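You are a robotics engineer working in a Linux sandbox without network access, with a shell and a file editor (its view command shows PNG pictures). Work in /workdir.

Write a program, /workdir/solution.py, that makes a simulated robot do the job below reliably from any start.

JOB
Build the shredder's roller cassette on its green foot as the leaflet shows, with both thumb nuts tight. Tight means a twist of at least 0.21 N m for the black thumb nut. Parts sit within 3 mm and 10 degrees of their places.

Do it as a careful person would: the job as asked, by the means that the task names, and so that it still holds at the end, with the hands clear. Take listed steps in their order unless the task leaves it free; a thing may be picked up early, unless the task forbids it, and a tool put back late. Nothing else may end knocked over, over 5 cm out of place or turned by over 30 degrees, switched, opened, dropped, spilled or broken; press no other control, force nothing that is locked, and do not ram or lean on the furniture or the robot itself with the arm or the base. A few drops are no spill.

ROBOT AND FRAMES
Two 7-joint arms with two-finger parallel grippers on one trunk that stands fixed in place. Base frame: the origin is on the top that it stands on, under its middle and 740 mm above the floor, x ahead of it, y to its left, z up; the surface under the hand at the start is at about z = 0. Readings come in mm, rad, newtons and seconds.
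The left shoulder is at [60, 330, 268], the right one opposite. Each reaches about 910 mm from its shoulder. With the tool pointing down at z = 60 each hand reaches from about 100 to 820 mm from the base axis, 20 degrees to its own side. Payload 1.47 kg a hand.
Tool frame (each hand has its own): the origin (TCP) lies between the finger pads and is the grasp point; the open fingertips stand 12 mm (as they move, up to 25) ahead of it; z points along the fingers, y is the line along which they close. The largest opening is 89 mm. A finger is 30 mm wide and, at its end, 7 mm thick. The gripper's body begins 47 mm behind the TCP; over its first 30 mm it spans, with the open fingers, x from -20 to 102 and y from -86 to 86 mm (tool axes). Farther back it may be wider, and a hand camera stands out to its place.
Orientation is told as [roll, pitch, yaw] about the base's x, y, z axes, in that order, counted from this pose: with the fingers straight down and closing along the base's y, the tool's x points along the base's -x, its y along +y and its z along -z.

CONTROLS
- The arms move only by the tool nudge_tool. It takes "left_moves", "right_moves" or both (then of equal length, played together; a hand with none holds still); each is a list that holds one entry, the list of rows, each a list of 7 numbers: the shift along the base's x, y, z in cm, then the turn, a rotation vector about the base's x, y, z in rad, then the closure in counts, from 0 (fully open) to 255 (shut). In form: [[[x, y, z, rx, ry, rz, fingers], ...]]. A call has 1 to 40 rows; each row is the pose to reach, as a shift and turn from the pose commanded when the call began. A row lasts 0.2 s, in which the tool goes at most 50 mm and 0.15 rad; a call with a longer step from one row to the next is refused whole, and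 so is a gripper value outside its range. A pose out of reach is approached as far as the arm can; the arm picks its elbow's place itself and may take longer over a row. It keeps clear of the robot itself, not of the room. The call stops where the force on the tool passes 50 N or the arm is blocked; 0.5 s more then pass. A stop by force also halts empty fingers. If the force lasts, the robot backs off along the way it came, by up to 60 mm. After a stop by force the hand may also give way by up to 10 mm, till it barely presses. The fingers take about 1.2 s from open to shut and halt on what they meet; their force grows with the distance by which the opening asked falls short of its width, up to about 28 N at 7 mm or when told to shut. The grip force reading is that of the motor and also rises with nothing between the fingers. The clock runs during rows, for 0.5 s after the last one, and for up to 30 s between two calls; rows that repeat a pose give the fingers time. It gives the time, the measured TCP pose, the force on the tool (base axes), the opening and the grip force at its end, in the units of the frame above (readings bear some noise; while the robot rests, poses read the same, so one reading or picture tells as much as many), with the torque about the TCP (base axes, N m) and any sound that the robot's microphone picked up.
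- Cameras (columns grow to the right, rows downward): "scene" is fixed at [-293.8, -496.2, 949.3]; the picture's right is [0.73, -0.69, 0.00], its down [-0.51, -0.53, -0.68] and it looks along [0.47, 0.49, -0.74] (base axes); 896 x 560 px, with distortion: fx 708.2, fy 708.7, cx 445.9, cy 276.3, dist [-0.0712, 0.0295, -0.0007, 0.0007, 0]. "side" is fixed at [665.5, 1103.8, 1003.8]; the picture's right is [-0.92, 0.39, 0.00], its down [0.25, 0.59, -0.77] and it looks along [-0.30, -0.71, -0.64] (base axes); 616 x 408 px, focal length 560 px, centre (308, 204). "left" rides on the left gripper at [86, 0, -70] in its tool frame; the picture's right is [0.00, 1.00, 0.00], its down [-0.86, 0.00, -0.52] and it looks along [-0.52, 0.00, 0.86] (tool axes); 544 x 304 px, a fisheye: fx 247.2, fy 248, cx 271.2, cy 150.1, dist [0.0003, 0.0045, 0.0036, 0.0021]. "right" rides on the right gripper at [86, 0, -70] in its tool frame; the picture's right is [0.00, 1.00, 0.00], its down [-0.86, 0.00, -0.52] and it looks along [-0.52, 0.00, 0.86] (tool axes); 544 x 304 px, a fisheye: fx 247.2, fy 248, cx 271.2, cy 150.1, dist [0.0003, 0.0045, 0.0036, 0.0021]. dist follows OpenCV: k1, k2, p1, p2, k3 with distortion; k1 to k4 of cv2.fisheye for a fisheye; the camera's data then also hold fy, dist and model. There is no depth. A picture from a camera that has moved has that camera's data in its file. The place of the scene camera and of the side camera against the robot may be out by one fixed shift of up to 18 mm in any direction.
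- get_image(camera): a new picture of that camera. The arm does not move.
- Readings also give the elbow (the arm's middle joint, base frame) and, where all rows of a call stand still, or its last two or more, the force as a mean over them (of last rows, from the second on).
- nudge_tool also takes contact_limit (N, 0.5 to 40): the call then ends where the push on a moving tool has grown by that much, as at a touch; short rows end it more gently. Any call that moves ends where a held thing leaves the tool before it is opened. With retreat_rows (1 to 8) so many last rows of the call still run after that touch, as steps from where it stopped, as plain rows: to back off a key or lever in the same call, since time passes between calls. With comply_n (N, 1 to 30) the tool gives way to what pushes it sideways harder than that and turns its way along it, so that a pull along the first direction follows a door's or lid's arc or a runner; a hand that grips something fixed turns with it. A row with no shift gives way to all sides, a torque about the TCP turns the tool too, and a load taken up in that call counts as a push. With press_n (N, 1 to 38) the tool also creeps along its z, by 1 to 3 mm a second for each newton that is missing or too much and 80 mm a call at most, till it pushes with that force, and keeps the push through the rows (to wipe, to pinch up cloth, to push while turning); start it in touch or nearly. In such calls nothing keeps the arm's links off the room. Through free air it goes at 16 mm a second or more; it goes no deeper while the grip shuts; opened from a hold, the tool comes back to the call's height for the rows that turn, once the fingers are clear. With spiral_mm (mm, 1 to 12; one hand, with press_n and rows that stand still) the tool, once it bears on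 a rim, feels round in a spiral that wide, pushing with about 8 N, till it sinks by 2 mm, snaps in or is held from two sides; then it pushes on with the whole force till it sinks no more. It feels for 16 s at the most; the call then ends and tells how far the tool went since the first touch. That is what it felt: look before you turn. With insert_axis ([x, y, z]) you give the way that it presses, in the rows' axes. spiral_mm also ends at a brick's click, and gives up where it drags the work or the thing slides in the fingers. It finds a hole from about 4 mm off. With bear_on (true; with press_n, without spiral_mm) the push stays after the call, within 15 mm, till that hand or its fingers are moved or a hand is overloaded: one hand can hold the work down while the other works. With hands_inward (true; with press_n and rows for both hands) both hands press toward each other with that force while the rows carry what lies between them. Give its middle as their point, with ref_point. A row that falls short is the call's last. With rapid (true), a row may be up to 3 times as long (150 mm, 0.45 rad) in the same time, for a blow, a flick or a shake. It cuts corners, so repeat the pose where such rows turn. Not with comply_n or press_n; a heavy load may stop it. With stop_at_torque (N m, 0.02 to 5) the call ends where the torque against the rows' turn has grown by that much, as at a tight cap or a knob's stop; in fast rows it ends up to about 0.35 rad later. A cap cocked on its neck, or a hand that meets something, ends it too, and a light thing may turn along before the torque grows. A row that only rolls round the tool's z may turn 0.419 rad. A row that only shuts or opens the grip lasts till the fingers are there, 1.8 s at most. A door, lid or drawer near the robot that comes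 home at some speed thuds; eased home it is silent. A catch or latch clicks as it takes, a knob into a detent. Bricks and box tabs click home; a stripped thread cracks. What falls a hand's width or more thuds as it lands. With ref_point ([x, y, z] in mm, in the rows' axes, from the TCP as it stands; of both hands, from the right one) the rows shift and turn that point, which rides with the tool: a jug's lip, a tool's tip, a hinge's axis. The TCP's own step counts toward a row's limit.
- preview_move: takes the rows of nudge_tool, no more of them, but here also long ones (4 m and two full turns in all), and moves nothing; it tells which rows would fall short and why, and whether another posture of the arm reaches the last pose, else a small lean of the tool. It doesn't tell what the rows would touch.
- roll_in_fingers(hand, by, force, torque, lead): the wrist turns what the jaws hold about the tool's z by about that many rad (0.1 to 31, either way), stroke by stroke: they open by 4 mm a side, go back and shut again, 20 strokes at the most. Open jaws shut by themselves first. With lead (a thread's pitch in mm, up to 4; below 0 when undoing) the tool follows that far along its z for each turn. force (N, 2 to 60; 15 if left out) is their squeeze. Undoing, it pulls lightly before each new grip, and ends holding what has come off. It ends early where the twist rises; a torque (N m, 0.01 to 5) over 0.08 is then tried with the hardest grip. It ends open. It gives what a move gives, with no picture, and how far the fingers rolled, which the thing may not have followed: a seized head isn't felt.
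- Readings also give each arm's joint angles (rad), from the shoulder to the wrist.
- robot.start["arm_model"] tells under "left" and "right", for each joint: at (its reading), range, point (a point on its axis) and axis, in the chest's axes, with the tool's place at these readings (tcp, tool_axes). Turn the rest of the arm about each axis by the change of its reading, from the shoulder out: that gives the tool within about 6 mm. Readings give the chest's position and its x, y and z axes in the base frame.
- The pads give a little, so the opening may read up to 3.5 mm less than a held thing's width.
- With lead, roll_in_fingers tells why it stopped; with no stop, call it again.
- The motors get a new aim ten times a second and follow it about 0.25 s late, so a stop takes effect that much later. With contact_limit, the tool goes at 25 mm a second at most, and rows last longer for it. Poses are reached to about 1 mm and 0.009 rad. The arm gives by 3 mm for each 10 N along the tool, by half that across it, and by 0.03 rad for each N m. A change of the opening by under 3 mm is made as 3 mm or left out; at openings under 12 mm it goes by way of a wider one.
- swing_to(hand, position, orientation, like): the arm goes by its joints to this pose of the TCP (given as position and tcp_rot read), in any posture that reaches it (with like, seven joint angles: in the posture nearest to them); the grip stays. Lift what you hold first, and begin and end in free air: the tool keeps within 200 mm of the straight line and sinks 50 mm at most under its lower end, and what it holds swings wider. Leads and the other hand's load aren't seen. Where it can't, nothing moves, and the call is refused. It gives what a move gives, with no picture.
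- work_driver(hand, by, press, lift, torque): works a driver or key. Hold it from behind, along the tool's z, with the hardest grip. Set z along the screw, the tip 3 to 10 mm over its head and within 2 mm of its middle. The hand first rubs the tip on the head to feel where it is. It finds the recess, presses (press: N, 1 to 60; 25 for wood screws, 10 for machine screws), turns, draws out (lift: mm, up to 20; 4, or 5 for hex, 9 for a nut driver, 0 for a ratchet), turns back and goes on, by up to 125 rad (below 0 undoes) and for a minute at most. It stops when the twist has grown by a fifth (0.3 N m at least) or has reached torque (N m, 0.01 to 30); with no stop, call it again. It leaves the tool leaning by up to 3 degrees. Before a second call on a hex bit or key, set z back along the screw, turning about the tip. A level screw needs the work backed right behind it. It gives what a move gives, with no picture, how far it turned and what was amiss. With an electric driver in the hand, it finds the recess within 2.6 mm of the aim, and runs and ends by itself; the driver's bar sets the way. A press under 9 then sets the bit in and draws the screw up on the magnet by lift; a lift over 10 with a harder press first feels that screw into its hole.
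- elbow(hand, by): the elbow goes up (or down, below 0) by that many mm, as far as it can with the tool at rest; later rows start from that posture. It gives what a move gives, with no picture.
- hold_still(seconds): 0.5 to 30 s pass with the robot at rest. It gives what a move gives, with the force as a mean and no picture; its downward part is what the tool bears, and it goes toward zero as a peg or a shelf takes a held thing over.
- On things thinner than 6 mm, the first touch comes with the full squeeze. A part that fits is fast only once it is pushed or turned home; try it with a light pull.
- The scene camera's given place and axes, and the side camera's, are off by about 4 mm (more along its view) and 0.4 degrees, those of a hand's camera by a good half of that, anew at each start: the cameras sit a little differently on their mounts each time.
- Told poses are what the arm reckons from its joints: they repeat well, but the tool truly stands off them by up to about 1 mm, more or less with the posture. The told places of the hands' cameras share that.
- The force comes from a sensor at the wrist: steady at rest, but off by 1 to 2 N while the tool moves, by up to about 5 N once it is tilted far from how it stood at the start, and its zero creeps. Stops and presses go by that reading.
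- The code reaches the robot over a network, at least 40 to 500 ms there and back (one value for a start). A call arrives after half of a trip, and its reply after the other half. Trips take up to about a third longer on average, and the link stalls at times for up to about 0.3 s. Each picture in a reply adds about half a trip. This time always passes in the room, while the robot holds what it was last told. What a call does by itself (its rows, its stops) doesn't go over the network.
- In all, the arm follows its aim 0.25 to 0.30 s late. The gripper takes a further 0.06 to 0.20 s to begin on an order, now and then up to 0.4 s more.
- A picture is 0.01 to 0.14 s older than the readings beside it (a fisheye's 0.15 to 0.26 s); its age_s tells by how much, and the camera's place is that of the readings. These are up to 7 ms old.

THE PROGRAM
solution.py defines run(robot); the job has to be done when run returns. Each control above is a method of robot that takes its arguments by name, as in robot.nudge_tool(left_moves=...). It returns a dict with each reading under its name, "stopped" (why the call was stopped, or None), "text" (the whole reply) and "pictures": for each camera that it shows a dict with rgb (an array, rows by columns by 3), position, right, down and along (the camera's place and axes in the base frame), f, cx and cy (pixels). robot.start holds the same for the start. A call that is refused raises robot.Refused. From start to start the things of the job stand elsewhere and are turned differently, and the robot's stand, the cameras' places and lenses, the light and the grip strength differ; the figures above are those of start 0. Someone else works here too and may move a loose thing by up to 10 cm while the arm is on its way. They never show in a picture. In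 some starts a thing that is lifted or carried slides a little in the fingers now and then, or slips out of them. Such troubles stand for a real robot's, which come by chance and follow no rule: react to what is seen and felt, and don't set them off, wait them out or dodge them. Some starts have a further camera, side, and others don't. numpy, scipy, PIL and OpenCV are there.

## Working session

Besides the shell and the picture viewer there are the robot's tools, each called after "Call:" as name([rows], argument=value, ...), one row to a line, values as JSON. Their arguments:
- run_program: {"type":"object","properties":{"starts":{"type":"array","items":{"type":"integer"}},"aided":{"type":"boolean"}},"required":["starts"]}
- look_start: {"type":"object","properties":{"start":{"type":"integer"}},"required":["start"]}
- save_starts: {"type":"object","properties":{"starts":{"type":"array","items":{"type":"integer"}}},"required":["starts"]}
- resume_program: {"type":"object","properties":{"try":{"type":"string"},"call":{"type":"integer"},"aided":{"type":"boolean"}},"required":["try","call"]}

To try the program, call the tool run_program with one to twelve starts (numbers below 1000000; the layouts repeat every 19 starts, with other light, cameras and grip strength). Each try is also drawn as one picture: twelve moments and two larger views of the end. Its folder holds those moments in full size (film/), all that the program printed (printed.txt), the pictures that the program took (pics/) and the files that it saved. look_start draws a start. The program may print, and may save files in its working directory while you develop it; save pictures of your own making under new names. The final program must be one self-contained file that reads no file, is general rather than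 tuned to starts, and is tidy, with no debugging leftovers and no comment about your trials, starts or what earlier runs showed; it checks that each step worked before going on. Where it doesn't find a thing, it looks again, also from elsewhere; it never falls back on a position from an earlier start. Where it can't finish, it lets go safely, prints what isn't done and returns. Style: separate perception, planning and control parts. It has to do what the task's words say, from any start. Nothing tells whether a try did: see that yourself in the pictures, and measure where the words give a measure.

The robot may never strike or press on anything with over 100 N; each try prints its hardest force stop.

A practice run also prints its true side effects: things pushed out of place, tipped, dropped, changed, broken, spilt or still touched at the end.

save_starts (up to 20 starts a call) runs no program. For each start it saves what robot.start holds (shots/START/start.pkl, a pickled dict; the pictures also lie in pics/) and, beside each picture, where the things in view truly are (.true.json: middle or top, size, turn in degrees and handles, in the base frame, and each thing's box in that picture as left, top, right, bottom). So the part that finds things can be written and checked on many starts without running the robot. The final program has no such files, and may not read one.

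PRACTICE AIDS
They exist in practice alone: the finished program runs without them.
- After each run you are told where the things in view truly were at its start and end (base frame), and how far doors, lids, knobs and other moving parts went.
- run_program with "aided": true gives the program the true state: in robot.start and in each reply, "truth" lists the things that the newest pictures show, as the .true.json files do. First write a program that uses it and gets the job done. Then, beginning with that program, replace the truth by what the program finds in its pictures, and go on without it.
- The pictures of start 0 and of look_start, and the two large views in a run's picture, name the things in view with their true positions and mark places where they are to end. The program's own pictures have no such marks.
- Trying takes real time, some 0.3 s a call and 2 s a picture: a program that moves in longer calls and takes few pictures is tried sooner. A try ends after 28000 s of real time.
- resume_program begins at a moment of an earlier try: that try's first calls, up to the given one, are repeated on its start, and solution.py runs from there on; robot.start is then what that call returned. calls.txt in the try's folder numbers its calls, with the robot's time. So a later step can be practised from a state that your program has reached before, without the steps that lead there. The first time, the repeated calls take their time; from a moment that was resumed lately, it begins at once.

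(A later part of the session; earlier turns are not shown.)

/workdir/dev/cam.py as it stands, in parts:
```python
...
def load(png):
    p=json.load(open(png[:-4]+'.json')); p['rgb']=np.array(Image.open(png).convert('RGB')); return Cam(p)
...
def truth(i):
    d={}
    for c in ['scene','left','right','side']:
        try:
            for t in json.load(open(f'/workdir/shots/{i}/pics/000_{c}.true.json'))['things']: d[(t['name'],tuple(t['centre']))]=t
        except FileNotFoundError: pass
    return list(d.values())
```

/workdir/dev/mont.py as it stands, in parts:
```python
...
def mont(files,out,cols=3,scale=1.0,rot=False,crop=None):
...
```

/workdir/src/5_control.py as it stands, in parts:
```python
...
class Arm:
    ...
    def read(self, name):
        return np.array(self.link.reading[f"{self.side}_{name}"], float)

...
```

```bash
cd /workdir && cat src/0_head.py src/1_picture.py tmp/plan0.py src/5_control.py
```

```text
"""Builds the shredder's roller cassette on its green foot, as the leaflet shows.

The file has four parts: perception (pictures to poses), planning (poses to grasps and
paths), control (the arms) and the job, which strings them together. Units are mm, rad and N.
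"""
import copy
from collections import namedtuple
from dataclasses import dataclass, field

import cv2
import numpy as np
from scipy.optimize import least_squares
from scipy.spatial.transform import Rotation

deg = np.radians

# ------------------------------------------------------------------ the parts and the leaflet

# width is the size across the jaws; a part with a length is a flat bar with four holes.
Kind = namedtuple("Kind", "name colour width length height bore hexagon")
GEAR = Kind("gear", "bright", 48.4, 0, 12, 12.6, True)
RING = Kind("ring", "bright", 55, 0, 11, 12.6, True)
SPACER = Kind("spacer", "blue", 29, 0, 11, 15, False)
BUSH = Kind("bush", "bronze", 24, 0, 18, 10.6, False)
NUT = Kind("thumb nut", "black", 28, 0, 18, 10, False)
COVER = Kind("gear cover", "black", 54, 180, 8, 15, False)
PLATE = Kind("end plate", "green", 50, 180, 10, 17, False)
KINDS = (GEAR, RING, SPACER, BUSH, NUT, COVER, PLATE)

# The foot's frame: x runs away from the label, y to the left as seen from the label's side.
FOOT_HALF = np.array([39.4, 94.4])
FOOT_TOP = 18
SHAFT_Y, SHAFT_TOP = 22, 117.5
POST_Y, POST_TOP = 75, 121

# A seat: where along the foot a part goes, the height of its underside, and its turn there.
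Seat = namedtuple("Seat", "kind y z turn")


def leaflet():
    """The seats in the order of the leaflet's steps."""
    flats = {SHAFT_Y: deg(30), -SHAFT_Y: deg(40)}
    seats = [Seat(GEAR, y, FOOT_TOP, flats[y]) for y in (SHAFT_Y, -SHAFT_Y)]
    seats.append(Seat(COVER, 0, 31, deg(90)))
    for layer in range(5):
        y, z = SHAFT_Y * (-1) ** layer, 39 + RING.height * layer
        seats += [Seat(RING, y, z, flats[y]), Seat(SPACER, -y, z, 0)]
    seats.append(Seat(PLATE, 0, 96, deg(90)))
    seats += [Seat(BUSH, y, 97, 0) for y in (SHAFT_Y, -SHAFT_Y)]
    return seats + [Seat(NUT, y, 106, 0) for y in (POST_Y, -POST_Y)]


# ------------------------------------------------------------------ geometry

# A pose of a hand: the TCP, the yaw, and the tilt about the closing line (camera up is positive).
Pose = namedtuple("Pose", "x y z yaw tilt")
TOOL_DOWN = np.diag([-1.0, 1.0, -1.0])
FULL_OPENING = 88.7


def wrap(angle, period=2 * np.pi):
    return (angle + period / 2) % period - period / 2


def heading(angle):
    return np.stack([np.cos(angle), np.sin(angle)], -1)


def turned(points, yaw, tilt=0.0):
    return Rotation.from_euler("yz", [tilt, yaw]).apply(points)


def fingertip(opening):
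    """How far ahead of the TCP the fingertips stand at this opening."""
    return np.sqrt(55 ** 2 - (opening / 2 - 8.9) ** 2) - 30.04


def finger_outline(opening):
    """Corners (y, z) of one finger and of its linkage in the tool frame, and their half-widths."""
    y, z = opening / 2, fingertip(opening)
    knee = (55.7 + 0.34 * opening, -36 - 0.36 * opening)
    return [([(y, z), (y + 7, z), (y + 7, z - 12), (y, z - 12)], 16),
            ([(y, z - 9), (y + 13, z - 9), (y + 14, z - 50), (y, z - 50)], 16),
            ([(y + 6, z - 36), (y + 24, z - 38), knee, (knee[0], knee[1] - 16), (20, -60)], 13)]


# ================================================================== PERCEPTION

class Picture:
    """A colour picture with the model of its camera, placed in the base frame."""

    def __init__(self, data):
        self.rgb = np.asarray(data["rgb"])
        self.smooth = cv2.GaussianBlur(self.rgb.astype(np.float32), (0, 0), 0.6)
        self.size = np.array(self.rgb.shape[1::-1])
        self.position = np.array(data["position"], float)
        self.axes = Rotation.from_matrix([data["right"], data["down"], data["along"]]).as_matrix()
        self.focal = np.array([data["f"], data.get("fy", data["f"])])
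        self.centre = np.array([data["cx"], data["cy"]])
        self.fisheye = data.get("model") == "fisheye"
        self.dist = np.array(data.get("dist", [0, 0]), float)
        self.usable = np.ones(self.rgb.shape[:2], np.uint8)

    def remounted(self, error):
        """The same picture from a camera shifted (mm) and turned (0.01 rad) in its own axes."""
        other = copy.copy(self)
        other.position = self.position + error[:3] @ self.axes
        other.axes = Rotation.from_rotvec(error[3:] / 100).as_matrix() @ self.axes
        return other

    def project(self, points):
        local = (points - self.position) @ self.axes.T
        side = np.hypot(local[..., 0], local[..., 1]) + 1e-9
        angle = np.arctan2(side, local[..., 2])
        if self.fisheye:
            radius = angle * np.polyval([*self.dist[::-1], 1], angle ** 2)
        else:
            radius = np.tan(np.minimum(angle, 1.0))
            radius = radius * np.polyval([self.dist[1], self.dist[0], 1], radius ** 2)
        return self.centre + self.focal * local[..., :2] * (radius / side)[..., None]

    def sample(self, layer, pixels, method=cv2.INTER_LINEAR):
        """Values of a picture-sized layer at these pixels; zero outside the picture."""
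        grid = pixels.reshape(len(pixels), -1, 2).astype(np.float32)
        return cv2.remap(layer, grid, None, method).reshape(pixels.shape[:-1] + layer.shape[2:])

    def shows(self, points):
        return self.sample(self.usable, self.project(points), cv2.INTER_NEAREST) > 0

    def hide(self, points, margin):
        """Marks the outline of a convex body as unusable."""
        outline = cv2.convexHull(self.project(points).round().astype(np.int32))
        cv2.fillConvexPoly(self.usable, outline, 0)
        cv2.polylines(self.usable, [outline], True, 0, 2 * margin + 1)

    def hide_hand(self, pose, opening):
        """Marks the fingers and the dark corners of the lens as unusable."""
        rows, columns = np.indices(self.usable.shape)
        self.usable[np.hypot(columns - self.centre[0], rows - self.centre[1]) > 1.05 * self.focal[0]] = 0
        for corners, half in finger_outline(opening):
            for side in (1, -1):
                body = np.array([(x, side * y, z) for y, z in corners for x in (-half, half)])
                self.hide(turned(body @ TOOL_DOWN, pose.yaw, pose.tilt) + pose[:3], 2)

    def tones(self):
        """Per pixel: redness, blueness and brightness, as logarithms."""
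        red, green, blue = np.log(self.smooth + 4).transpose(2, 0, 1)
        return np.dstack([red - green, blue - green, green])


def ground_grid(low, high, cell, height=0.0):
    x, y = np.meshgrid(np.arange(low[0], high[0], cell), np.arange(low[1], high[1], cell), indexing="ij")
    return np.dstack([x, y, np.full(x.shape, height)])


def wood_tone(picture):
    """The tone of the bench top for this camera, from the stretch in front of the robot."""
    grid = ground_grid((100, -700), (600, 700), 10)
    tones = picture.sample(picture.tones(), picture.project(grid))[picture.shows(grid)]
    return np.median(tones[(tones[:, 0] > 0) & (tones[:, 1] < -0.12) & (tones[:, 2] > 4)], axis=0)


def wood_mask(tones, wood):
    return (abs(tones[..., 0] - wood[0]) < 0.07) & (abs(tones[..., 1] - wood[1]) < 0.11)


def find_walls(pictures):
    """How far the bench reaches in the directions ahead, where a wall may stand at its edge."""
    grid = ground_grid((-400, -1100), (1200, 1100), 8)
    seen = np.zeros(grid.shape[:2], np.uint8)
    for picture in pictures:
        wood = wood_mask(picture.tones(), wood_tone(picture)) * picture.usable
        wood = picture.sample(wood, picture.project(grid), cv2.INTER_NEAREST)
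        seen |= cv2.morphologyEx(wood, cv2.MORPH_OPEN, np.ones((5, 5)))
    _, labels, stats, _ = cv2.connectedComponentsWithStats(seen)
    top = grid[labels == 1 + stats[1:, cv2.CC_STAT_AREA].argmax()][:, :2]
    normals = heading(deg(np.arange(-60, 61, 3)))
    return normals, (top @ normals.T).max(0)

def polar(base, point):
    x, y = np.subtract(point[:2], base)
    return np.arctan2(y, x), np.hypot(x, y)

def eased(length):
    count = int(np.ceil(length)) + 2
    speeds = np.minimum(np.minimum(np.arange(1, count + 1), np.arange(count, 0, -1)), 3)
    return np.append(np.cumsum(speeds) / speeds.sum(), 1)[:, None]

def arc(base, start, goal):
    a, b = (np.array([*polar(base, p), *p[2:]]) for p in (start, goal))
    d = b - a
    q = a + d * eased(max(np.linalg.norm([d[0] * max(a[1], b[1]), d[1], d[2]]) / 45, np.hypot(d[3], d[4]) / 0.14))
    return np.c_[base + q[:, 1:2] * heading(q[:, 0]), q[:, 2:]]


# ================================================================== CONTROL

class Link:
    """The robot, together with its newest readings."""

    def __init__(self, robot):
        self.robot = robot
        self.reading = robot.start

    def call(self, control, **arguments):
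        self.reading = getattr(self.robot, control)(**arguments)
        return self.reading["stopped"]


class Arm:
    """One arm with its gripper and its hand camera."""

    def __init__(self, link, side):
        self.link, self.side = link, side
        self.sign = 1 if side == "left" else -1
        self.base = np.array(link.reading["arm_model"][side]["point"][0][:2])
        self.closure = 0.0
        self.mount = np.zeros(6)
        self.wood = wood_tone(self.picture(link.reading["pictures"][side]))
        self.foot = None

    def read(self, name):
        return np.array(self.link.reading[f"{self.side}_{name}"], float)

    @property
    def pose(self):
        """The measured pose, with the yaw counted on through full turns as the wrist has them."""
        position, (_, tilt, yaw) = self.read("position"), self.read("tcp_rot")
        wrist = polar(self.base, position)[0] + self.sign * (self.read("joint angles")[6] + np.pi)
        return Pose(*position, wrist + wrap(yaw - wrist), tilt)

    def picture(self, data):
        picture = Picture(data).remounted(self.mount)
        picture.hide_hand(self.pose, self.read("opening"))
        return picture

    def look(self):
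        return self.picture(self.link.robot.get_image(camera=self.side)["pictures"][self.side])

    def rows(self, poses, origin=None):
        """The rows that lead through these poses, from the measured pose or from a given one."""
        poses = np.array(poses)
        position, turn = self.read("position"), Rotation.from_euler("xyz", self.read("tcp_rot"))
        if origin is not None:
            position, turn = origin[:3], Rotation.from_euler("yz", origin[[4, 3]])
        turns = Rotation.from_euler("yz", poses[:, [4, 3]]) * turn.inv()
        return np.c_[(poses[:, :3] - position) / 10, turns.as_rotvec(), np.full(len(poses), self.closure)]

    def play(self, rows, **guards):
        return self.link.call("nudge_tool", **{f"{self.side}_moves": [np.asarray(rows).tolist()]}, **guards)

    def follow(self, poses, **guards):
        """Goes through the poses and tells why it stopped early, if it did."""
        for first in range(0, len(poses), 20):
            stopped = self.play(self.rows(poses[first:first + 20], poses[first - 1] if first else None), **guards)
            if stopped:
                return stopped
        return None
```

```bash
cd /workdir && cat dev/s2.py dev/cam.py dev/fit.py dev/fitfoot.py dev/mont.py
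```

```text
import pickle
def run(robot):
    K=Link(robot); A=[Arm(K,s) for s in ('left','right')]; shots=[]
    N,Dd=find_walls([Picture(robot.start['pictures']['scene'])]+[a.picture(robot.start['pictures'][a.side]) for a in A])
    def at(a,psi,r,z,rel,tilt):
        p=a.sign*deg(psi); return Pose(*(a.base+r*heading(p)),z,p+a.sign*deg(rel),tilt)
    def ok(a,p): return (Dd-arc(a.base,a.pose,p)[:,:2]@N.T).min()>170
    def go(a,p):
        s=a.follow(arc(a.base,a.pose,p))
        if s or np.linalg.norm(a.read('position')-p[:3])>5: print('SHORT',s,np.round(p),a.pose)
    def park(a):
        for psi in range(55,-60,-10):
            for r in (400,300):
                p=at(a,psi,r,340 if r>350 else 420,180,0.1)
                if ok(a,p): go(a,p); print('park',a.side,psi,r); return
    park(A[1])
    for a in A:
        for psi,tilt in [(p,0.65) for p in (55,15,-25,-65)]+[(p,0.1) for p in (-65,-25,15,55)]:
            p=at(a,psi,400,340,180,tilt)
            if not ok(a,p) or np.linalg.norm(A[a is A[0]].read('position')[:2]-p[:2])<300: continue
            go(a,p); r=robot.get_image(camera=a.side)
            shots.append(dict(side=a.side,pic=r['pictures'][a.side],pose=tuple(a.pose),opening=a.read('opening')))
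    pickle.dump(dict(shots=shots,start=robot.start),open('shots.pkl','wb'))
import numpy as np, cv2, json, pickle
from PIL import Image
class Cam:
    def __init__(s, p):
        s.rgb=np.asarray(p['rgb']) if 'rgb' in p else None
        s.pos=np.array(p['position'],float)
        R=np.array([p['right'],p['down'],p['along']],float)
        u,_,vt=np.linalg.svd(R); s.R=u@vt
        s.fx=p['f']; s.fy=p.get('fy',p['f']); s.cx=p['cx']; s.cy=p['cy']
        s.model=p.get('model'); s.dist=np.array(p.get('dist',[0]*5),float)
    def project(s,P):
        q=(np.asarray(P,float)-s.pos)@s.R.T
        x,y,z=q[...,0],q[...,1],q[...,2]
        if s.model=='fisheye':
            r=np.hypot(x,y)+1e-12; t=np.arctan2(r,z); k=s.dist; t2=t*t
            d=t*(1+t2*(k[0]+t2*(k[1]+t2*(k[2]+t2*k[3]))))/r
            a,b=x*d,y*d
        else:
            a,b=x/z,y/z; k1,k2,p1,p2,k3=s.dist; r2=a*a+b*b; g=1+r2*(k1+r2*(k2+r2*k3))
            a,b=a*g+2*p1*a*b+p2*(r2+2*a*a), b*g+p1*(r2+2*b*b)+2*p2*a*b
        return np.stack([s.fx*a+s.cx,s.fy*b+s.cy],-1)
    def rays(s,uv):
        uv=np.asarray(uv,float); a=(uv[...,0]-s.cx)/s.fx; b=(uv[...,1]-s.cy)/s.fy
        if s.model=='fisheye':
            d=np.hypot(a,b)+1e-12; t=d.copy(); k=s.dist
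            for _ in range(8):
                t2=t*t; t=d/(1+t2*(k[0]+t2*(k[1]+t2*(k[2]+t2*k[3]))))
            q=np.stack([a/d*np.sin(t),b/d*np.sin(t),np.cos(t)],-1)
        else:
            k1,k2,p1,p2,k3=s.dist; x,y=a.copy(),b.copy()
            for _ in range(10):
                r2=x*x+y*y; g=1+r2*(k1+r2*(k2+r2*k3))
                x,y=(a-2*p1*x*y-p2*(r2+2*x*x))/g,(b-p1*(r2+2*y*y)-2*p2*x*y)/g
            q=np.stack([x,y,np.ones_like(x)],-1); q/=np.linalg.norm(q,axis=-1,keepdims=True)
        return q@s.R
    def plane(s,uv,z):
        r=s.rays(uv); return s.pos+r*((z-s.pos[2])/r[...,2])[...,None]
    def ortho(s,c,z,half,res,interp=cv2.INTER_CUBIC):
        hx,hy=(half,half) if np.isscalar(half) else half
        xs=c[0]+np.arange(hx,-hx-1e-6,-res); ys=c[1]+np.arange(hy,-hy-1e-6,-res)
        X,Y=np.meshgrid(xs,ys,indexing='ij'); uv=s.project(np.stack([X,Y,np.full_like(X,z)],-1)).astype(np.float32)
        return cv2.remap(s.rgb,uv[...,0],uv[...,1],interp)
def load(png):
    p=json.load(open(png[:-4]+'.json')); p['rgb']=np.array(Image.open(png).convert('RGB')); return Cam(p)
def tri(cams,uvs):
    A=np.zeros((3,3));b=np.zeros(3)
    for c,uv in zip(cams,uvs):
        r=c.rays(uv); M=np.eye(3)-np.outer(r,r); A+=M; b+=M@c.pos
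    return np.linalg.solve(A,b)
def truth(i):
    d={}
    for c in ['scene','left','right','side']:
        try:
            for t in json.load(open(f'/workdir/shots/{i}/pics/000_{c}.true.json'))['things']: d[(t['name'],tuple(t['centre']))]=t
        except FileNotFoundError: pass
    return list(d.values())
from cam import *
import copy
from scipy.spatial.transform import Rotation as Rot
from scipy.optimize import least_squares
def mounted(c,m):
    d=copy.copy(c); d.pos=c.pos+np.asarray(m[:3])@c.R; d.R=Rot.from_rotvec(np.asarray(m[3:6])/100).as_matrix()@c.R; return d
def samp(img,uv):
    sh=uv.shape[:-1]; uv=uv.reshape(sh[0],-1,2).astype(np.float32)
    return cv2.remap(img,uv[...,0],uv[...,1],cv2.INTER_CUBIC,borderMode=cv2.BORDER_REPLICATE).reshape(*sh,-1)
def edges(c,P,T,reach):
    if not hasattr(c,'fl'): c.fl=cv2.GaussianBlur(c.rgb.astype(np.float32),(0,0),0.6)
    p=c.project(P); t=c.project(P+0.1*T)-p; t/=np.linalg.norm(t,axis=1,keepdims=True); n=np.stack([t[:,1],-t[:,0]],1)
    s=np.arange(-reach-1,reach+1.01,0.25)
    prof=sum(samp(c.fl,p[:,None]+s[None,:,None]*n[:,None]+k*t[:,None]) for k in (-1,0,1))/3
    g=np.linalg.norm(prof[:,4:]-prof[:,:-4],axis=2); s=s[2:-2]
    pk=(g[:,1:-1]>=g[:,:-2])&(g[:,1:-1]>g[:,2:])
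    sc=np.where(pk,g[:,1:-1]*np.exp(-0.5*(s[1:-1]/reach/0.8)**2),0); i=sc.argmax(1)+1; r=np.arange(len(p))
    a,b,d=g[r,i-1],g[r,i],g[r,i+1]; off=s[i]+0.25*0.5*(a-d)/np.minimum(a-2*b+d,-1e-6)
    h,w=c.rgb.shape[:2]
    ok=(sc.max(1)>4)&(p[:,0]>4)&(p[:,0]<w-5)&(p[:,1]>4)&(p[:,1]<h-5)
    return p+off[:,None]*n,n,ok,b
def draw(c,pts,z=3,cols=((255,0,0),(0,255,255))):
    im=cv2.resize(c.rgb,None,fx=z,fy=z,interpolation=cv2.INTER_CUBIC)
    for P,col in zip(pts,cols):
        for q in P: cv2.circle(im,(int(((q[0]+.5)*z-.5)*16),int(((q[1]+.5)*z-.5)*16)),14,col,-1,cv2.LINE_AA,4)
    return im
from fit import *
P0='../runs/003_start0/pics/'; P1='../runs/002_start0/pics/'
C=[load(P0+'%03d_left.png'%k) for k in (6,8,11,13,16,20,22,24,27,29)]+[load(P1+'%03d_left.png'%k) for k in (29,31,34,36,42,44)]
CR=[load(P0+'%03d_right.png'%k) for k in (82,85,89,92,96)]
names='hx hy h ys yp rs zs rp zp rq zq'.split()
G0=np.array([40,95,18,22,75,5,118,6.4,121,4,97.])
def model(G,pose,cpos0,pose0):
    hx,hy,h,ys,yp,rs,zs,rp,zp,rq,zq=G
    def rot(a): return np.array([[np.cos(a),-np.sin(a),0],[np.sin(a),np.cos(a),0],[0,0,1]])
    e=(cpos0-[pose0[0],pose0[1],0])@rot(pose0[2]/100)
    P=[];T=[];K=[]
    for ax,sg in ((0,1),(0,-1),(1,1),(1,-1)):
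        half=(hx,hy); n=(30,13)[ax]; u=np.linspace(-.93,.93,n)*half[1-ax]
        gap=sg*e[ax]-G0[ax]
        if -8<gap<30: continue
        p=np.zeros((n,3)); p[:,ax]=sg*half[ax]; p[:,1-ax]=u; p[:,2]=h; t=np.zeros((n,3)); t[:,1-ax]=1
        P.append(p);T.append(t);K+= [0 if gap<0 else 1]*n
    for y,y0,r,top,kind in ((ys,22,rs,zs,0),(-ys,-22,rs,zs,0),(yp,75,rq,zp,1),(-yp,-75,rq,zp,1)):
        d=np.array([0,y0])-e[:2]; L=np.linalg.norm(d); a0=np.arctan2(d[1],d[0])
        if L<35: continue
        for sg in (1,-1):
            for rr,zz,k in ((r,np.linspace(102,114,6),2+kind),)+(((rp,np.linspace(55,92,8),4),) if kind else ()):
                a=a0+sg*(np.pi/2+np.arcsin(5/L))
                P.append(np.stack([np.full_like(zz,rr*np.cos(a)),np.full_like(zz,y+rr*np.sin(a)),zz],1)); T.append(np.tile([0,0,1.],(len(zz),1))); K+=[k]*len(zz)
        a=a0+np.linspace(-.9,.9,7)
        P.append(np.stack([(r-.8)*np.cos(a),y+(r-.8)*np.sin(a),np.full_like(a,top)],1)); T.append(np.stack([-np.sin(a),np.cos(a),0*a],1)); K+=[5+kind]*7
    R=rot(pose[2]/100)
    return np.vstack(P)@R.T+[pose[0],pose[1],0],np.vstack(T)@R.T,np.array(K)
def unpack(x): return x[:11],x[11:14],x[14:20],x[20:23],x[23:29]
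x=np.concatenate([G0,[328.2,0,0],[-2.5,0,0,0,0,0],[328,0,0],[2.5,0,0,0,0,0]])
allc=[(c,0) for c in C]+[(c,1) for c in CR]
for reach in (6,5,4,3,2,2,1.5):
    G,*r=unpack(x); obs=[]
    for c,s in allc:
        d=mounted(c,r[2*s+1]); P,T,K=model(G,r[2*s],c.pos,r[2*s]); q,n,ok,b=edges(d,P,T,reach); obs.append((q,n,ok,K,r[2*s].copy()))
    def res(x,split=False):
        G,*r=unpack(x); out=[]
        for (c,s),(q,n,ok,K,p0) in zip(allc,obs):
            P,_,_=model(G,r[2*s],c.pos,p0); out.append(((mounted(c,r[2*s+1]).project(P)-q)*n).sum(1)[ok])
        if split: return out
        return np.concatenate(out+[(G-G0)*0.05,[(G[2]-18)*10],r[1]*.05,r[3]*.05])
    x=least_squares(res,x,loss='cauchy',f_scale=max(.3,reach/6)).x
G,*r=unpack(x); print(dict(zip(names,G.round(2)))); print(*[a.round(2) for a in r])
o=res(x,True); print([round(float(np.median(abs(a))),2) for a in o])
K=np.concatenate([ob[3][ob[2]] for ob in obs]); a=np.concatenate(o); print([(k,round(float(np.median(abs(a[K==k]))),2)) for k in range(7)])
# per-view pose
for (c,s),(q,n,ok,K,p0) in zip(allc,obs):
    d=mounted(c,r[2*s+1])
    f=lambda p:((d.project(model(G,p[:3],c.pos,p0)[0]+[0,0,p[3]])-q)*n).sum(1)[ok]
    print(s,c.pos,least_squares(f,[*p0,0],loss='cauchy',f_scale=.3).x.round(2))
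from mont import mont
mont([draw(allc[i][0],[mounted(allc[i][0],r[1]).project(model(G,r[0],allc[i][0].pos,r[0])[0]),obs[i][0][obs[i][2]]])[:700,300:1300] for i in (0,1)],'../tmp/a.png',2)
import sys
from PIL import Image, ImageDraw
def mont(files,out,cols=3,scale=1.0,rot=False,crop=None):
    ims=[]
    for f in files:
        im=Image.open(f).convert('RGB') if isinstance(f,str) else Image.fromarray(f)
        if crop: im=im.crop(crop)
        if rot: im=im.rotate(180)
        if scale!=1: im=im.resize((int(im.width*scale),int(im.height*scale)),Image.LANCZOS)
        ImageDraw.Draw(im).text((3,3),f.split('/')[-1][:-4] if isinstance(f,str) else str(len(ims)),fill='red',font_size=14); ims.append(im)
    w=max(i.width for i in ims);h=max(i.height for i in ims)
    W=Image.new('RGB',(w*cols,h*((len(ims)+cols-1)//cols)))
    for k,im in enumerate(ims): W.paste(im,(w*(k%cols),h*(k//cols)))
    W.save(out)
if __name__=='__main__':
    mont(sys.argv[4:],'/workdir/tmp/a.png',int(sys.argv[1]),float(sys.argv[2]),sys.argv[3]=='r')
```

```bash
cd /workdir && cat dev/x7.py dev/x8.py dev/xlib.py dev/xh.py; ls runs; python3 -c "
import sys; sys.path.insert(0,'dev')
from cam import *
for t in truth(0): print(t)
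"
```

```text
rad=np.radians
def tip(w): return 12+np.sqrt(55**2-(35.465-(88.7-w)/2)**2)-42.04
def cnt(w): return float(np.clip((88.7-w)/0.349,0,255))
def run(robot):
    L=Arm(robot,'left'); Rr=Arm(robot,'right')
    def tr(a,near,rr=45,tag=''):
        r=robot.get_image(camera=a.side)
        o=[(t['name'][:12],t['centre'],t['yaw'],t['tilt']) for t in r.get('truth',[]) if np.hypot(t['centre'][0]-near[0],t['centre'][1]-near[1])<rr]
        o.sort(key=lambda t:-t[1][2]); print('   ',tag,o[:3]); return o
    def sh(a,tag):
        l=a.last; s=a.side; print(tag,l['time'],l[s+'_position'],'F',l[s+'_contact_force'],'op',l[s+'_opening'],l['stopped'])
    def turn(a,p,y0,y1):
        n=int(abs(y1-y0)//120)+1; p0=a.p
        for k in range(1,n+1): a.go(p0+(np.array(p)-p0)*k/n,rpy(0,0,rad(y0+(y1-y0)*k/n)))
    def pick(a,xy,yaw,w,y0):
        turn(a,[*xy,190],y0,yaw); a.go([*xy,80],g=cnt(w+16)); a.go([*xy,tip(w)+2.5],step=15)
        a.rows([[0]*6+[cnt(w-9)]]); sh(a,'grip'); off=a.p[:2]-xy; a.go([*xy,175],step=25); return off
    def put(a,xy,yaw,w,y0,zl):
        turn(a,[*xy,175],y0,yaw); a.go([*xy,146]); a.rows([[0]*6+[a.g]]); tr(a,xy,tag='over')
        a.go([*xy,zl],step=4,contact_limit=8); sh(a,'in'); tr(a,xy,tag='in')
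        a.rows([[0]*6+[cnt(w+8)]]); a.go([*xy,175]); tr(a,xy,tag='left')
    L.last=robot.hold_still(seconds=0.5); L.g=95
    L.go([130,80,200],rpy(0,0,rad(112)),g=cnt(64)); 
    R=rpy(0,0,rad(112))*rpy(0,rad(25),0); z=R.apply([0,0,-1]); x=R.apply([-1,0,0]); print(z,x)
    if z[1]<0: R=rpy(0,0,rad(112))*rpy(0,rad(-25),0); z=R.apply([0,0,-1]); x=R.apply([-1,0,0])
    G=np.array([85,229,0.])-x*8-z*tip(48); G[2]=tip(48)*np.cos(rad(25))+16*np.sin(rad(25))+2
    L.go(G-z*110,R); sh(L,'pre'); tr(L,(85,229)); L.go(G-z*50); tr(L,(85,229)); L.go(G,step=12); L.show('down'); L.rows([[0]*6+[140]]); sh(L,'grip'); tr(L,(85,229))
    L.go(G+[0,0,35],step=15); L.go(G+[45,-90,35],step=20); L.go(G+[45,-90,1],step=8); L.rows([[0]*6+[cnt(60)]]); L.go(L.p-z*70)
    L.go([130,139,120],rpy(0,0,rad(112))); t=tr(L,(130,139))[0]
    yaw=t[2]+10+90; yaw+=20*round((100-yaw)/20); xy=np.array(t[1][:2])+[-.3,.5]
    off=pick(L,xy,yaw,48,112); t=tr(L,xy)[0]
    y2=yaw+(40-t[2]); y2+=60*round((90-y2)/60); print('yaw',yaw,y2)
    put(L,np.array([329.7,-21.4]),y2,48,yaw,76)
    L.go([270,540,330],rpy(0,0,rad(90))); Rr.last=L.last
    pick(Rr,np.array([328.9,-204.4]),-117,54,0)
    put(Rr,np.array([330.9,0.8]),-90,54,-117,76)
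    robot.get_image(camera='scene')
    def short(): print('    ',[l for l in a.last['text'].split('\n') if not re.match('left_|right_|chest|right j|time',l)])
    def s2(tag): l=a.last; print(tag,a.p,l[a.side+'_tcp_rot'][2],'F',a.F,'T',l[a.side+'_torque'][2],'op',l[a.side+'_opening'],l[a.side+'_gripper_force'],(l['stopped'] or '')[:18])
    a=Rr; a.g=255; a.rows([[0]*6+[255]]); s2('start')
    def raw(rows,**k): a.last=robot.nudge_tool(right_moves=[rows],**k)
    raw([[0,0,0,0,0,-0.1*i,a.g] for i in range(1,21)]); s2('pre')
    for tq in (0.06,0.1,0.15,0.2,0.25,0.3,0.35,0.4,0.5):
        a.rows([[0]*6+[cnt(38)]]); a.go([330.9,75.0,134.4],rpy(0,0,-0.6)); a.rows([[0]*6+[255]]); s2('  regrip'); robot.get_image(camera='right')
        raw([[0,0,0,0,0,-0.03*i,a.g] for i in range(1,41)],stop_at_torque=tq); s2('turn %.2f'%tq)
    a.rows([[0]*6+[cnt(38)]]); a.go([330.9,75.0,134.4],rpy(0,0,-0.6)); a.rows([[0]*6+[255]]); robot.get_image(camera='right')
    for tq in (0.3,0.5):
        a.last=robot.roll_in_fingers(hand=a.side,by=3,lead=1.25,torque=tq,force=60); s2('roll'); short()
import numpy as np
from scipy.spatial.transform import Rotation as Rot
D=np.diag([-1.,1.,-1.])
def rpy(r,p,y): return Rot.from_euler('xyz',[r,p,y])
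class Arm:
    def __init__(s,robot,side):
        s.r=robot; s.side=side; s.last=robot.start; s.g=0
    @property
    def p(s): return np.array(s.last[s.side+'_position'],float)
    @property
    def R(s): return Rot.from_euler('xyz',s.last[s.side+'_tcp_rot'])
    @property
    def F(s): return np.array(s.last[s.side+'_contact_force'],float)
    def rows(s,rows,**k):
        s.last=s.r.nudge_tool(**{s.side+'_moves':[[list(map(float,r)) for r in rows]]},**k); s.g=rows[-1][6]
        if s.last['stopped']: print('  STOP',s.last['stopped'],s.p,s.F)
        for l in s.last['text'].split('\n'):
            if 'sound' in l or 'heard' in l: print('  ',l)
        return s.last
    def go(s,p=None,R=None,g=None,step=40,**k):
        p=s.p if p is None else np.array(p,float); R=s.R if R is None else R; g=s.g if g is None else g
        d=p-s.p; w=(R*s.R.inv()).as_rotvec()
        n=int(max(1,np.ceil(np.linalg.norm(d)/step),np.ceil(np.linalg.norm(w)/0.14)))
        return s.rows([[*(d*i/n/10),*(w*i/n),g] for i in range(1,n+1)],**k)
    def show(s,tag=''):
        L=s.last; a=s.side
        print(tag,'t',L['time'],L[a+'_position'],L[a+'_tcp_rot'],'F',L[a+'_contact_force'],'T',L[a+'_torque'],'op',L[a+'_opening'],L[a+'_gripper_force'],'q',L[a+'_joint angles'],L['stopped'],list(L.get('pictures',{})))
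rad=np.radians
def tip(w): return 12+np.sqrt(55**2-(35.465-(88.7-w)/2)**2)-42.04
def cnt(w): return float(np.clip((88.7-w)/0.349,0,255))
def run(robot):
    L=Arm(robot,'left'); Rr=Arm(robot,'right')
    def tr(a,near,rr=45,tag=''):
        r=robot.get_image(camera=a.side)
        o=[(t['name'][:12],t['centre'],t['yaw'],t['tilt']) for t in r.get('truth',[]) if np.hypot(t['centre'][0]-near[0],t['centre'][1]-near[1])<rr]
        o.sort(key=lambda t:-t[1][2]); print('   ',tag,o[:3]); return o
    def sh(a,tag):
        l=a.last; s=a.side; print(tag,l['time'],l[s+'_position'],'F',l[s+'_contact_force'],'op',l[s+'_opening'],l['stopped'])
    def turn(a,p,y0,y1):
        n=int(abs(y1-y0)//120)+1; p0=a.p
        for k in range(1,n+1): a.go(p0+(np.array(p)-p0)*k/n,rpy(0,0,rad(y0+(y1-y0)*k/n)))
    def pick(a,xy,yaw,w,y0):
        turn(a,[*xy,190],y0,yaw); a.go([*xy,80],g=cnt(w+16)); a.go([*xy,tip(w)+2.5],step=15)
        a.rows([[0]*6+[cnt(w-9)]]); sh(a,'grip'); off=a.p[:2]-xy; a.go([*xy,175],step=25); return off
    def put(a,xy,yaw,w,y0,zl):
        turn(a,[*xy,175],y0,yaw); a.go([*xy,146]); a.rows([[0]*6+[a.g]]); tr(a,xy,tag='over')
        a.go([*xy,zl],step=4,contact_limit=8); sh(a,'in'); tr(a,xy,tag='in')
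        a.rows([[0]*6+[cnt(w+8)]]); a.go([*xy,175]); tr(a,xy,tag='left')
002_start0
003_start0
004_start0
005_start0
006_start0
007_start0
008_start0
009_start0
010_start0
011_start0
012_start0
013_start0
014_start0
015_start0
016_start0
017_start0
018_start0
019_start11
019_start15
019_start7
020_start1
020_start10
020_start11
020_start12
020_start15
020_start16
020_start17
020_start2
020_start4
020_start7
{'name': 'cream gear', 'centre': [85.0, 229.0, 6.0], 'size': [49.0, 48.0, 12.0], 'yaw': -28.0, 'tilt': 0, 'foot_top_z': [0.0, 12.0], 'box': [370, 232, 390, 249]}
{'name': 'cream gear', 'centre': [221.0, 192.0, 6.0], 'size': [49.0, 48.0, 12.0], 'yaw': 31.0, 'tilt': 0, 'foot_top_z': [0.0, 12.0], 'box': [316, 237, 335, 254]}
{'name': 'black gear cover', 'centre': [328.0, -205.0, 4.0], 'size': [180.0, 54.0, 8.0], 'yaw': 63.0, 'tilt': 0, 'foot_top_z': [0.0, 8.0], 'box': [223, 152, 251, 191]}
{'name': 'ribbed steel ring', 'centre': [348.0, 259.0, 6.0], 'size': [55.0, 55.0, 11.0], 'yaw': 106.0, 'tilt': 0, 'foot_top_z': [0.0, 11.0], 'box': [277, 269, 301, 288]}
{'name': 'blue spacer', 'centre': [406.0, -399.0, 6.0], 'size': [29.0, 29.0, 11.0], 'yaw': 70.0, 'tilt': 0, 'foot_top_z': [0.0, 11.0], 'box': [190, 139, 200, 147]}
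{'name': 'ribbed steel ring', 'centre': [490.0, 148.0, 6.0], 'size': [55.0, 55.0, 11.0], 'yaw': -27.0, 'tilt': 0, 'foot_top_z': [0.0, 11.0], 'box': [206, 255, 230, 274]}
{'name': 'blue spacer', 'centre': [209.0, 62.0, 6.0], 'size': [29.0, 29.0, 11.0], 'yaw': 166.0, 'tilt': 0, 'foot_top_z': [0.0, 11.0], 'box': [304, 209, 315, 219]}
{'name': 'ribbed steel ring', 'centre': [386.0, 449.0, 6.0], 'size': [55.0, 55.0, 11.0], 'yaw': 128.0, 'tilt': 0, 'foot_top_z': [0.0, 11.0], 'box': [292, 333, 318, 357]}
{'name': 'blue spacer', 'centre': [498.0, -25.0, 6.0], 'size': [29.0, 29.0, 11.0], 'yaw': 37.0, 'tilt': 0, 'foot_top_z': [0.0, 11.0], 'box': [191, 217, 203, 227]}
{'name': 'ribbed steel ring', 'centre': [318.0, 161.0, 6.0], 'size': [55.0, 55.0, 11.0], 'yaw': 164.0, 'tilt': 0, 'foot_top_z': [0.0, 11.0], 'box': [274, 240, 297, 258]}
{'name': 'blue spacer', 'centre': [395.0, -346.0, 6.0], 'size': [29.0, 29.0, 11.0], 'yaw': -3.0, 'tilt': 0, 'foot_top_z': [0.0, 11.0], 'box': [198, 147, 208, 155]}
{'name': 'ribbed steel ring', 'centre': [590.0, 297.0, 6.0], 'size': [55.0, 55.0, 11.0], 'yaw': -157.0, 'tilt': 0, 'foot_top_z': [0.0, 11.0], 'box': [180, 311, 206, 334]}
{'name': 'blue spacer', 'centre': [184.0, -322.0, 6.0], 'size': [29.0, 29.0, 11.0], 'yaw': -58.0, 'tilt': 0, 'foot_top_z': [0.0, 11.0], 'box': [264, 136, 274, 144]}
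{'name': 'green end plate', 'centre': [555.0, -322.0, 5.0], 'size': [180.0, 50.0, 10.0], 'yaw': -67.0, 'tilt': 0, 'foot_top_z': [0.0, 10.0], 'box': [130, 151, 178, 184]}
{'name': 'bronze bush', 'centre': [248.0, 8.0, 9.0], 'size': [24.0, 24.0, 18.0], 'yaw': 155.0, 'tilt': 0, 'foot_top_z': [0.0, 18.0], 'box': [284, 200, 293, 209]}
{'name': 'bronze bush', 'centre': [503.0, 242.0, 9.0], 'size': [24.0, 24.0, 18.0], 'yaw': 34.0, 'tilt': 0, 'foot_top_z': [0.0, 18.0], 'box': [218, 286, 229, 297]}
```

View /workdir/start0/pics/000_scene.png

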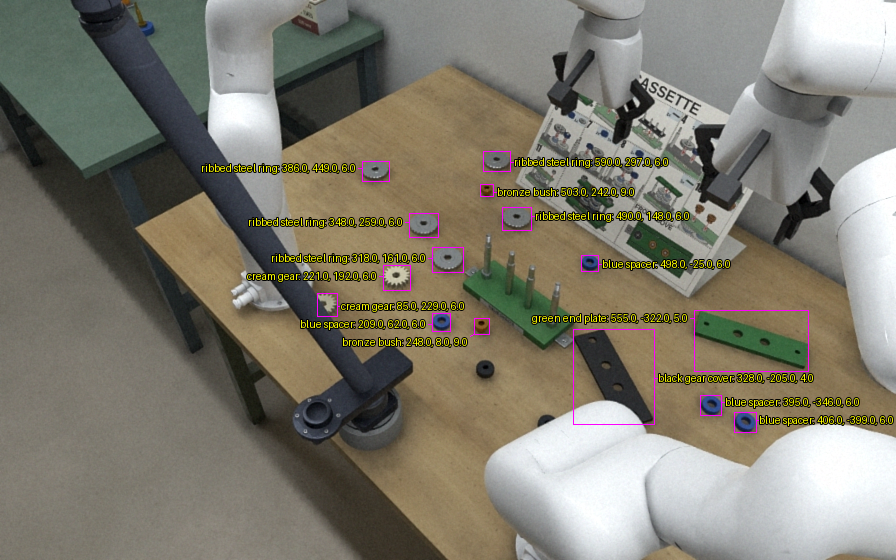

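```bash
cd /workdir && cat > dev/lib.py <<'EOF'
import sys,glob,pickle,os,time
sys.path.insert(0,'/workdir/dev')
import numpy as np, cv2
from mont import mont
from cam import truth
def source(upto='9'):
    return ''.join(open(f).read() for f in sorted(glob.glob('/workdir/src/*.py')) if os.path.basename(f)[0]<=upto)
def loadsrc(g,upto='9'):
    for f in sorted(glob.glob('/workdir/src/*.py')):
        if os.path.basename(f)[0]<=upto: exec(compile(open(f).read(),f,'exec'),g)
EOF
python3 - <<'EOF'
import sys; sys.path.insert(0,'/workdir/dev')
from lib import *
d=pickle.load(open('/workdir/runs/020_start2/shots.pkl','rb'))
print(len(d['shots']))
for s in d['shots']: print(s['side'],np.round(s['pose'],2))
mont([s['pic']['rgb'] for s in d['shots']],'/workdir/tmp/a.png',4,0.85)
EOF
```

```text
13
left [2.888e+02 6.574e+02 3.398e+02 4.100e+00 6.500e-01]
left [446.6  433.3  340.3    3.41   0.66]
left [422.3  161.3  340.3    2.71   0.64]
left [229.4  -32.1  339.4    2.01   0.66]
left [ 2.297e+02 -3.320e+01  3.409e+02  2.000e+00  1.000e-01]
left [4.222e+02 1.617e+02 3.390e+02 2.700e+00 1.000e-01]
left [4.453e+02 4.336e+02 3.401e+02 3.400e+00 1.000e-01]
left [2.899e+02 6.575e+02 3.401e+02 4.100e+00 9.000e-02]
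right [ 422.4  -160.5   339.8    -2.7     0.65]
right [228.5   32.8  340.4   -2.01   0.65]
right [ 2.298e+02  3.170e+01  3.398e+02 -2.010e+00  1.000e-01]
right [ 4.213e+02 -1.615e+02  3.400e+02 -2.700e+00  1.000e-01]
right [ 4.475e+02 -4.330e+02  3.404e+02 -3.400e+00  9.000e-02]
```

View /workdir/tmp/a.png

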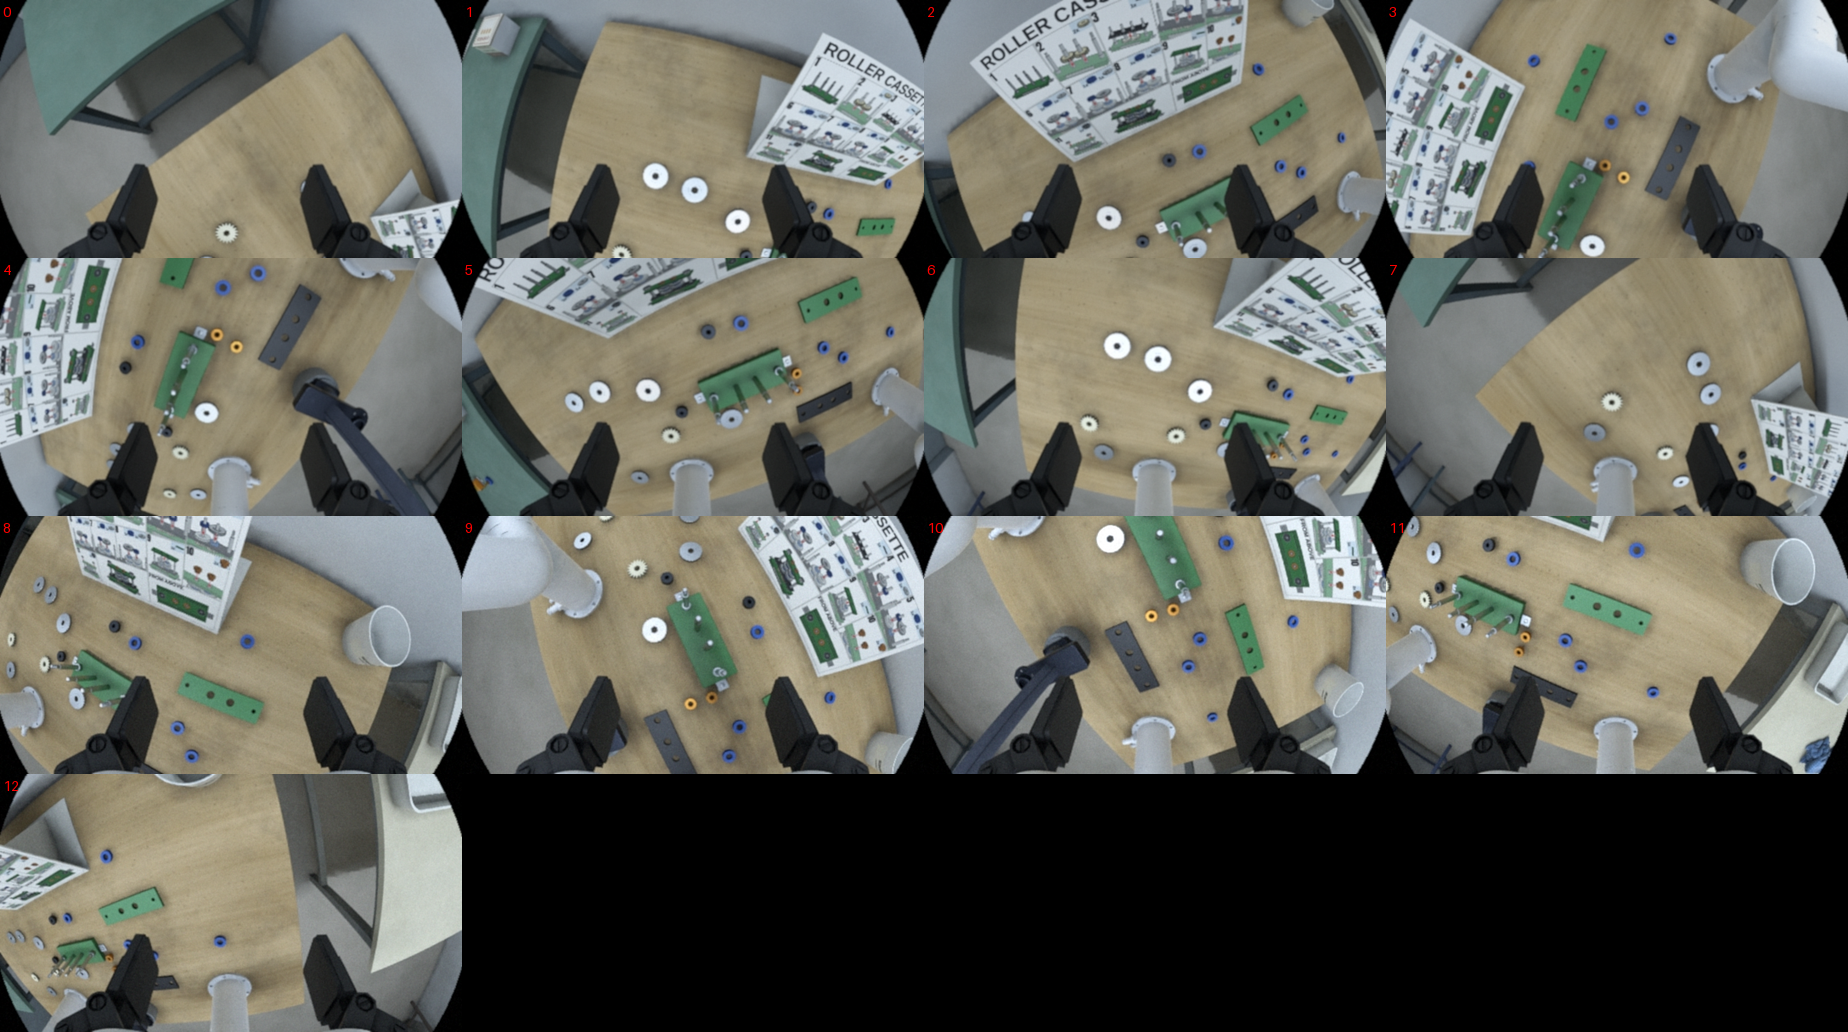

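```bash
cd /workdir && for r in 004 008 011 012 013; do echo $r; ls runs/${r}_start0/pics | grep png | tr '\n' ' '; echo; done; python3 dev/mont.py 6 0.55 n $(ls runs/012_start0/pics/*_{left,right}.png | sort | head -48)
```

```text
004
000_left.png 000_right.png 000_scene.png 000_side.png 006_left.png 009_left.png 016_left.png 020_left.png 026_left.png 029_left.png 033_left.png 037_left.png 040_left.png 044_left.png 052_left.png 
008
067_left.png 072_left.png 074_left.png 078_left.png 086_left.png 094_left.png 099_left.png 102_left.png 105_left.png 118_right.png 120_right.png 124_right.png 125_scene.png 
011
118_right.png 124_right.png 127_right.png 130_right.png 141_left.png 145_left.png 148_left.png 151_left.png 165_right.png 168_right.png 171_right.png 181_left.png 186_left.png 188_left.png 191_left.png 205_right.png 208_right.png 211_right.png 212_scene.png 
012
213_scene.png 224_left.png 228_left.png 231_left.png 234_left.png 247_right.png 249_right.png 252_right.png 262_left.png 267_left.png 269_left.png 272_left.png 285_right.png 287_right.png 290_right.png 300_left.png 304_left.png 307_left.png 310_left.png 326_right.png 336_right.png 338_right.png 341_right.png 347_right.png 351_right.png 354_right.png 357_right.png 366_right.png 368_right.png 371_right.png 384_left.png 386_left.png 389_left.png 390_scene.png 
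013
392_scene.png 397_left.png 400_left.png 405_left.png 407_left.png 412_left.png 415_left.png 417_left.png 420_left.png 
```

View /workdir/tmp/a.png

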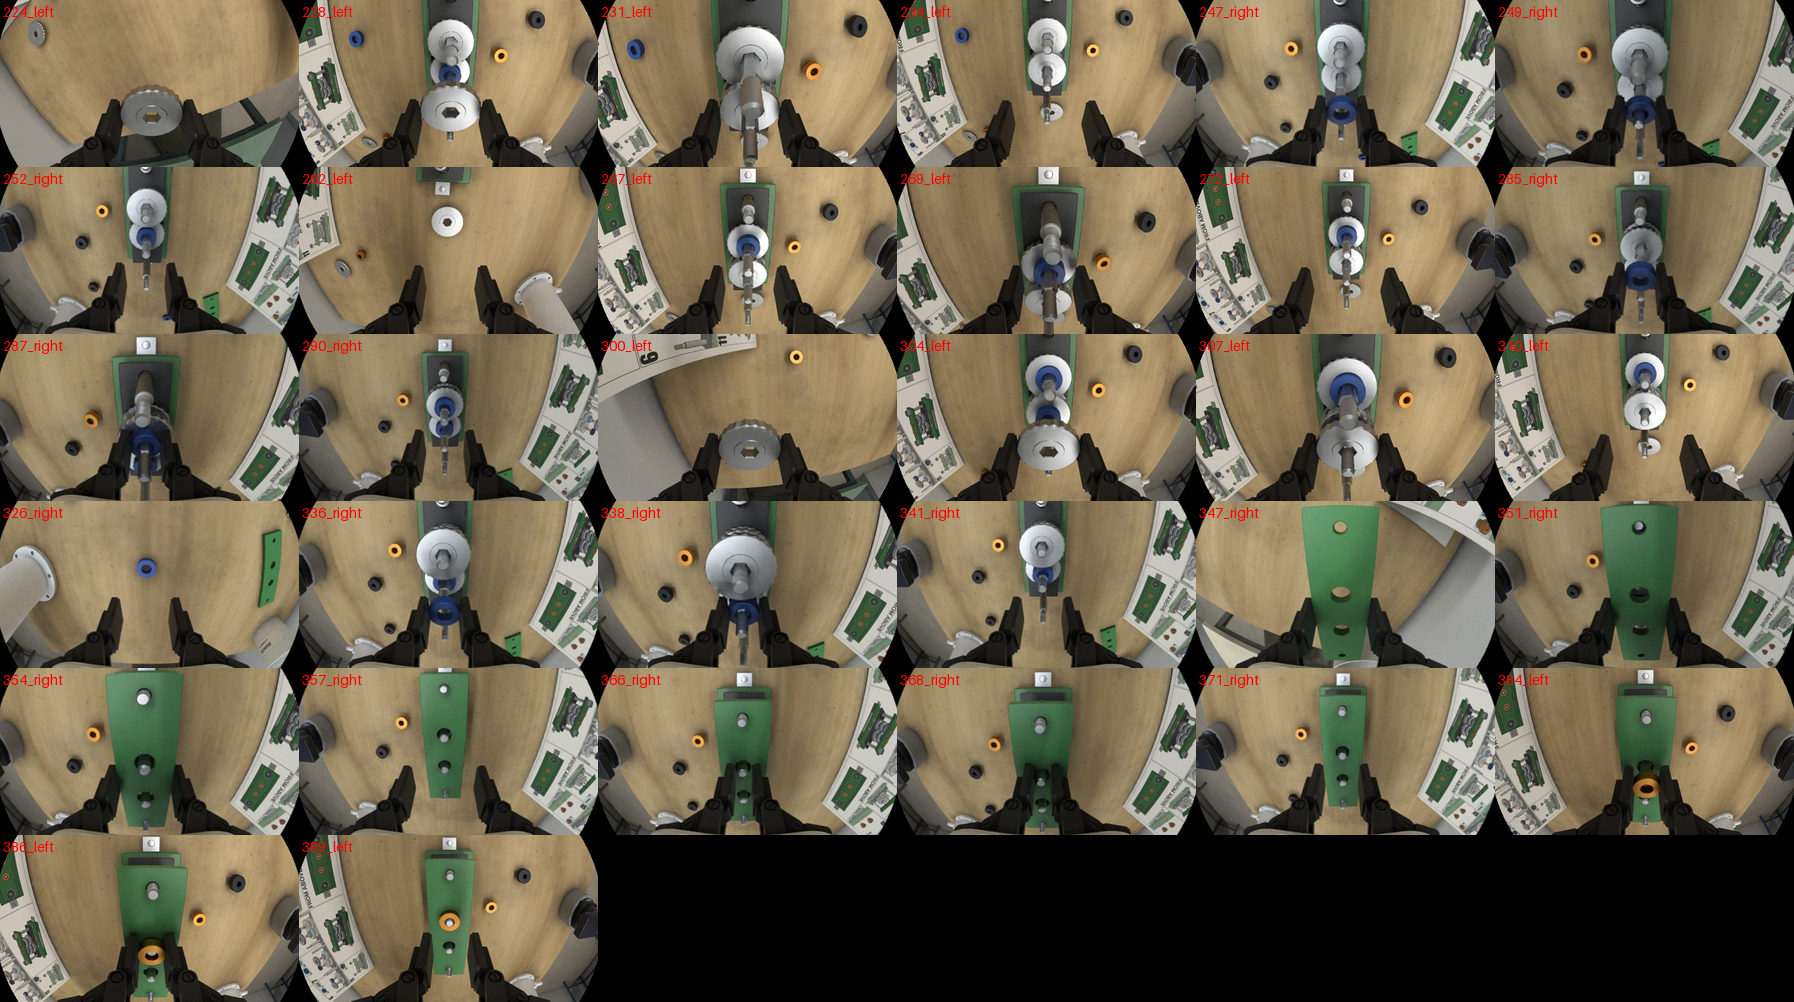

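```bash
cd /workdir && python3 - <<'EOF'
import sys; sys.path.insert(0,'/workdir/dev')
from lib import *
from PIL import Image
def c(f,y): 
    im=np.array(Image.open('/workdir/runs/'+f+'.png').convert('RGB'))
    return cv2.resize(im[y-70:y+70,272-75:272+75],None,fx=3,fy=3,interpolation=cv2.INTER_CUBIC)
L=[('012_start0/pics/224_left',205),('012_start0/pics/304_left',205),('012_start0/pics/262_left',100),('012_start0/pics/310_left',120),
('012_start0/pics/336_right',205),('012_start0/pics/326_right',120),('012_start0/pics/384_left',215),('012_start0/pics/389_left',160),
('008_start0/pics/099_left',205),('008_start0/pics/086_left',120),('013_start0/pics/400_left',130),('013_start0/pics/405_left',215)]
mont([c(*l) for l in L],'/workdir/tmp/a.png',4)
EOF
```

```text
(no output)
```

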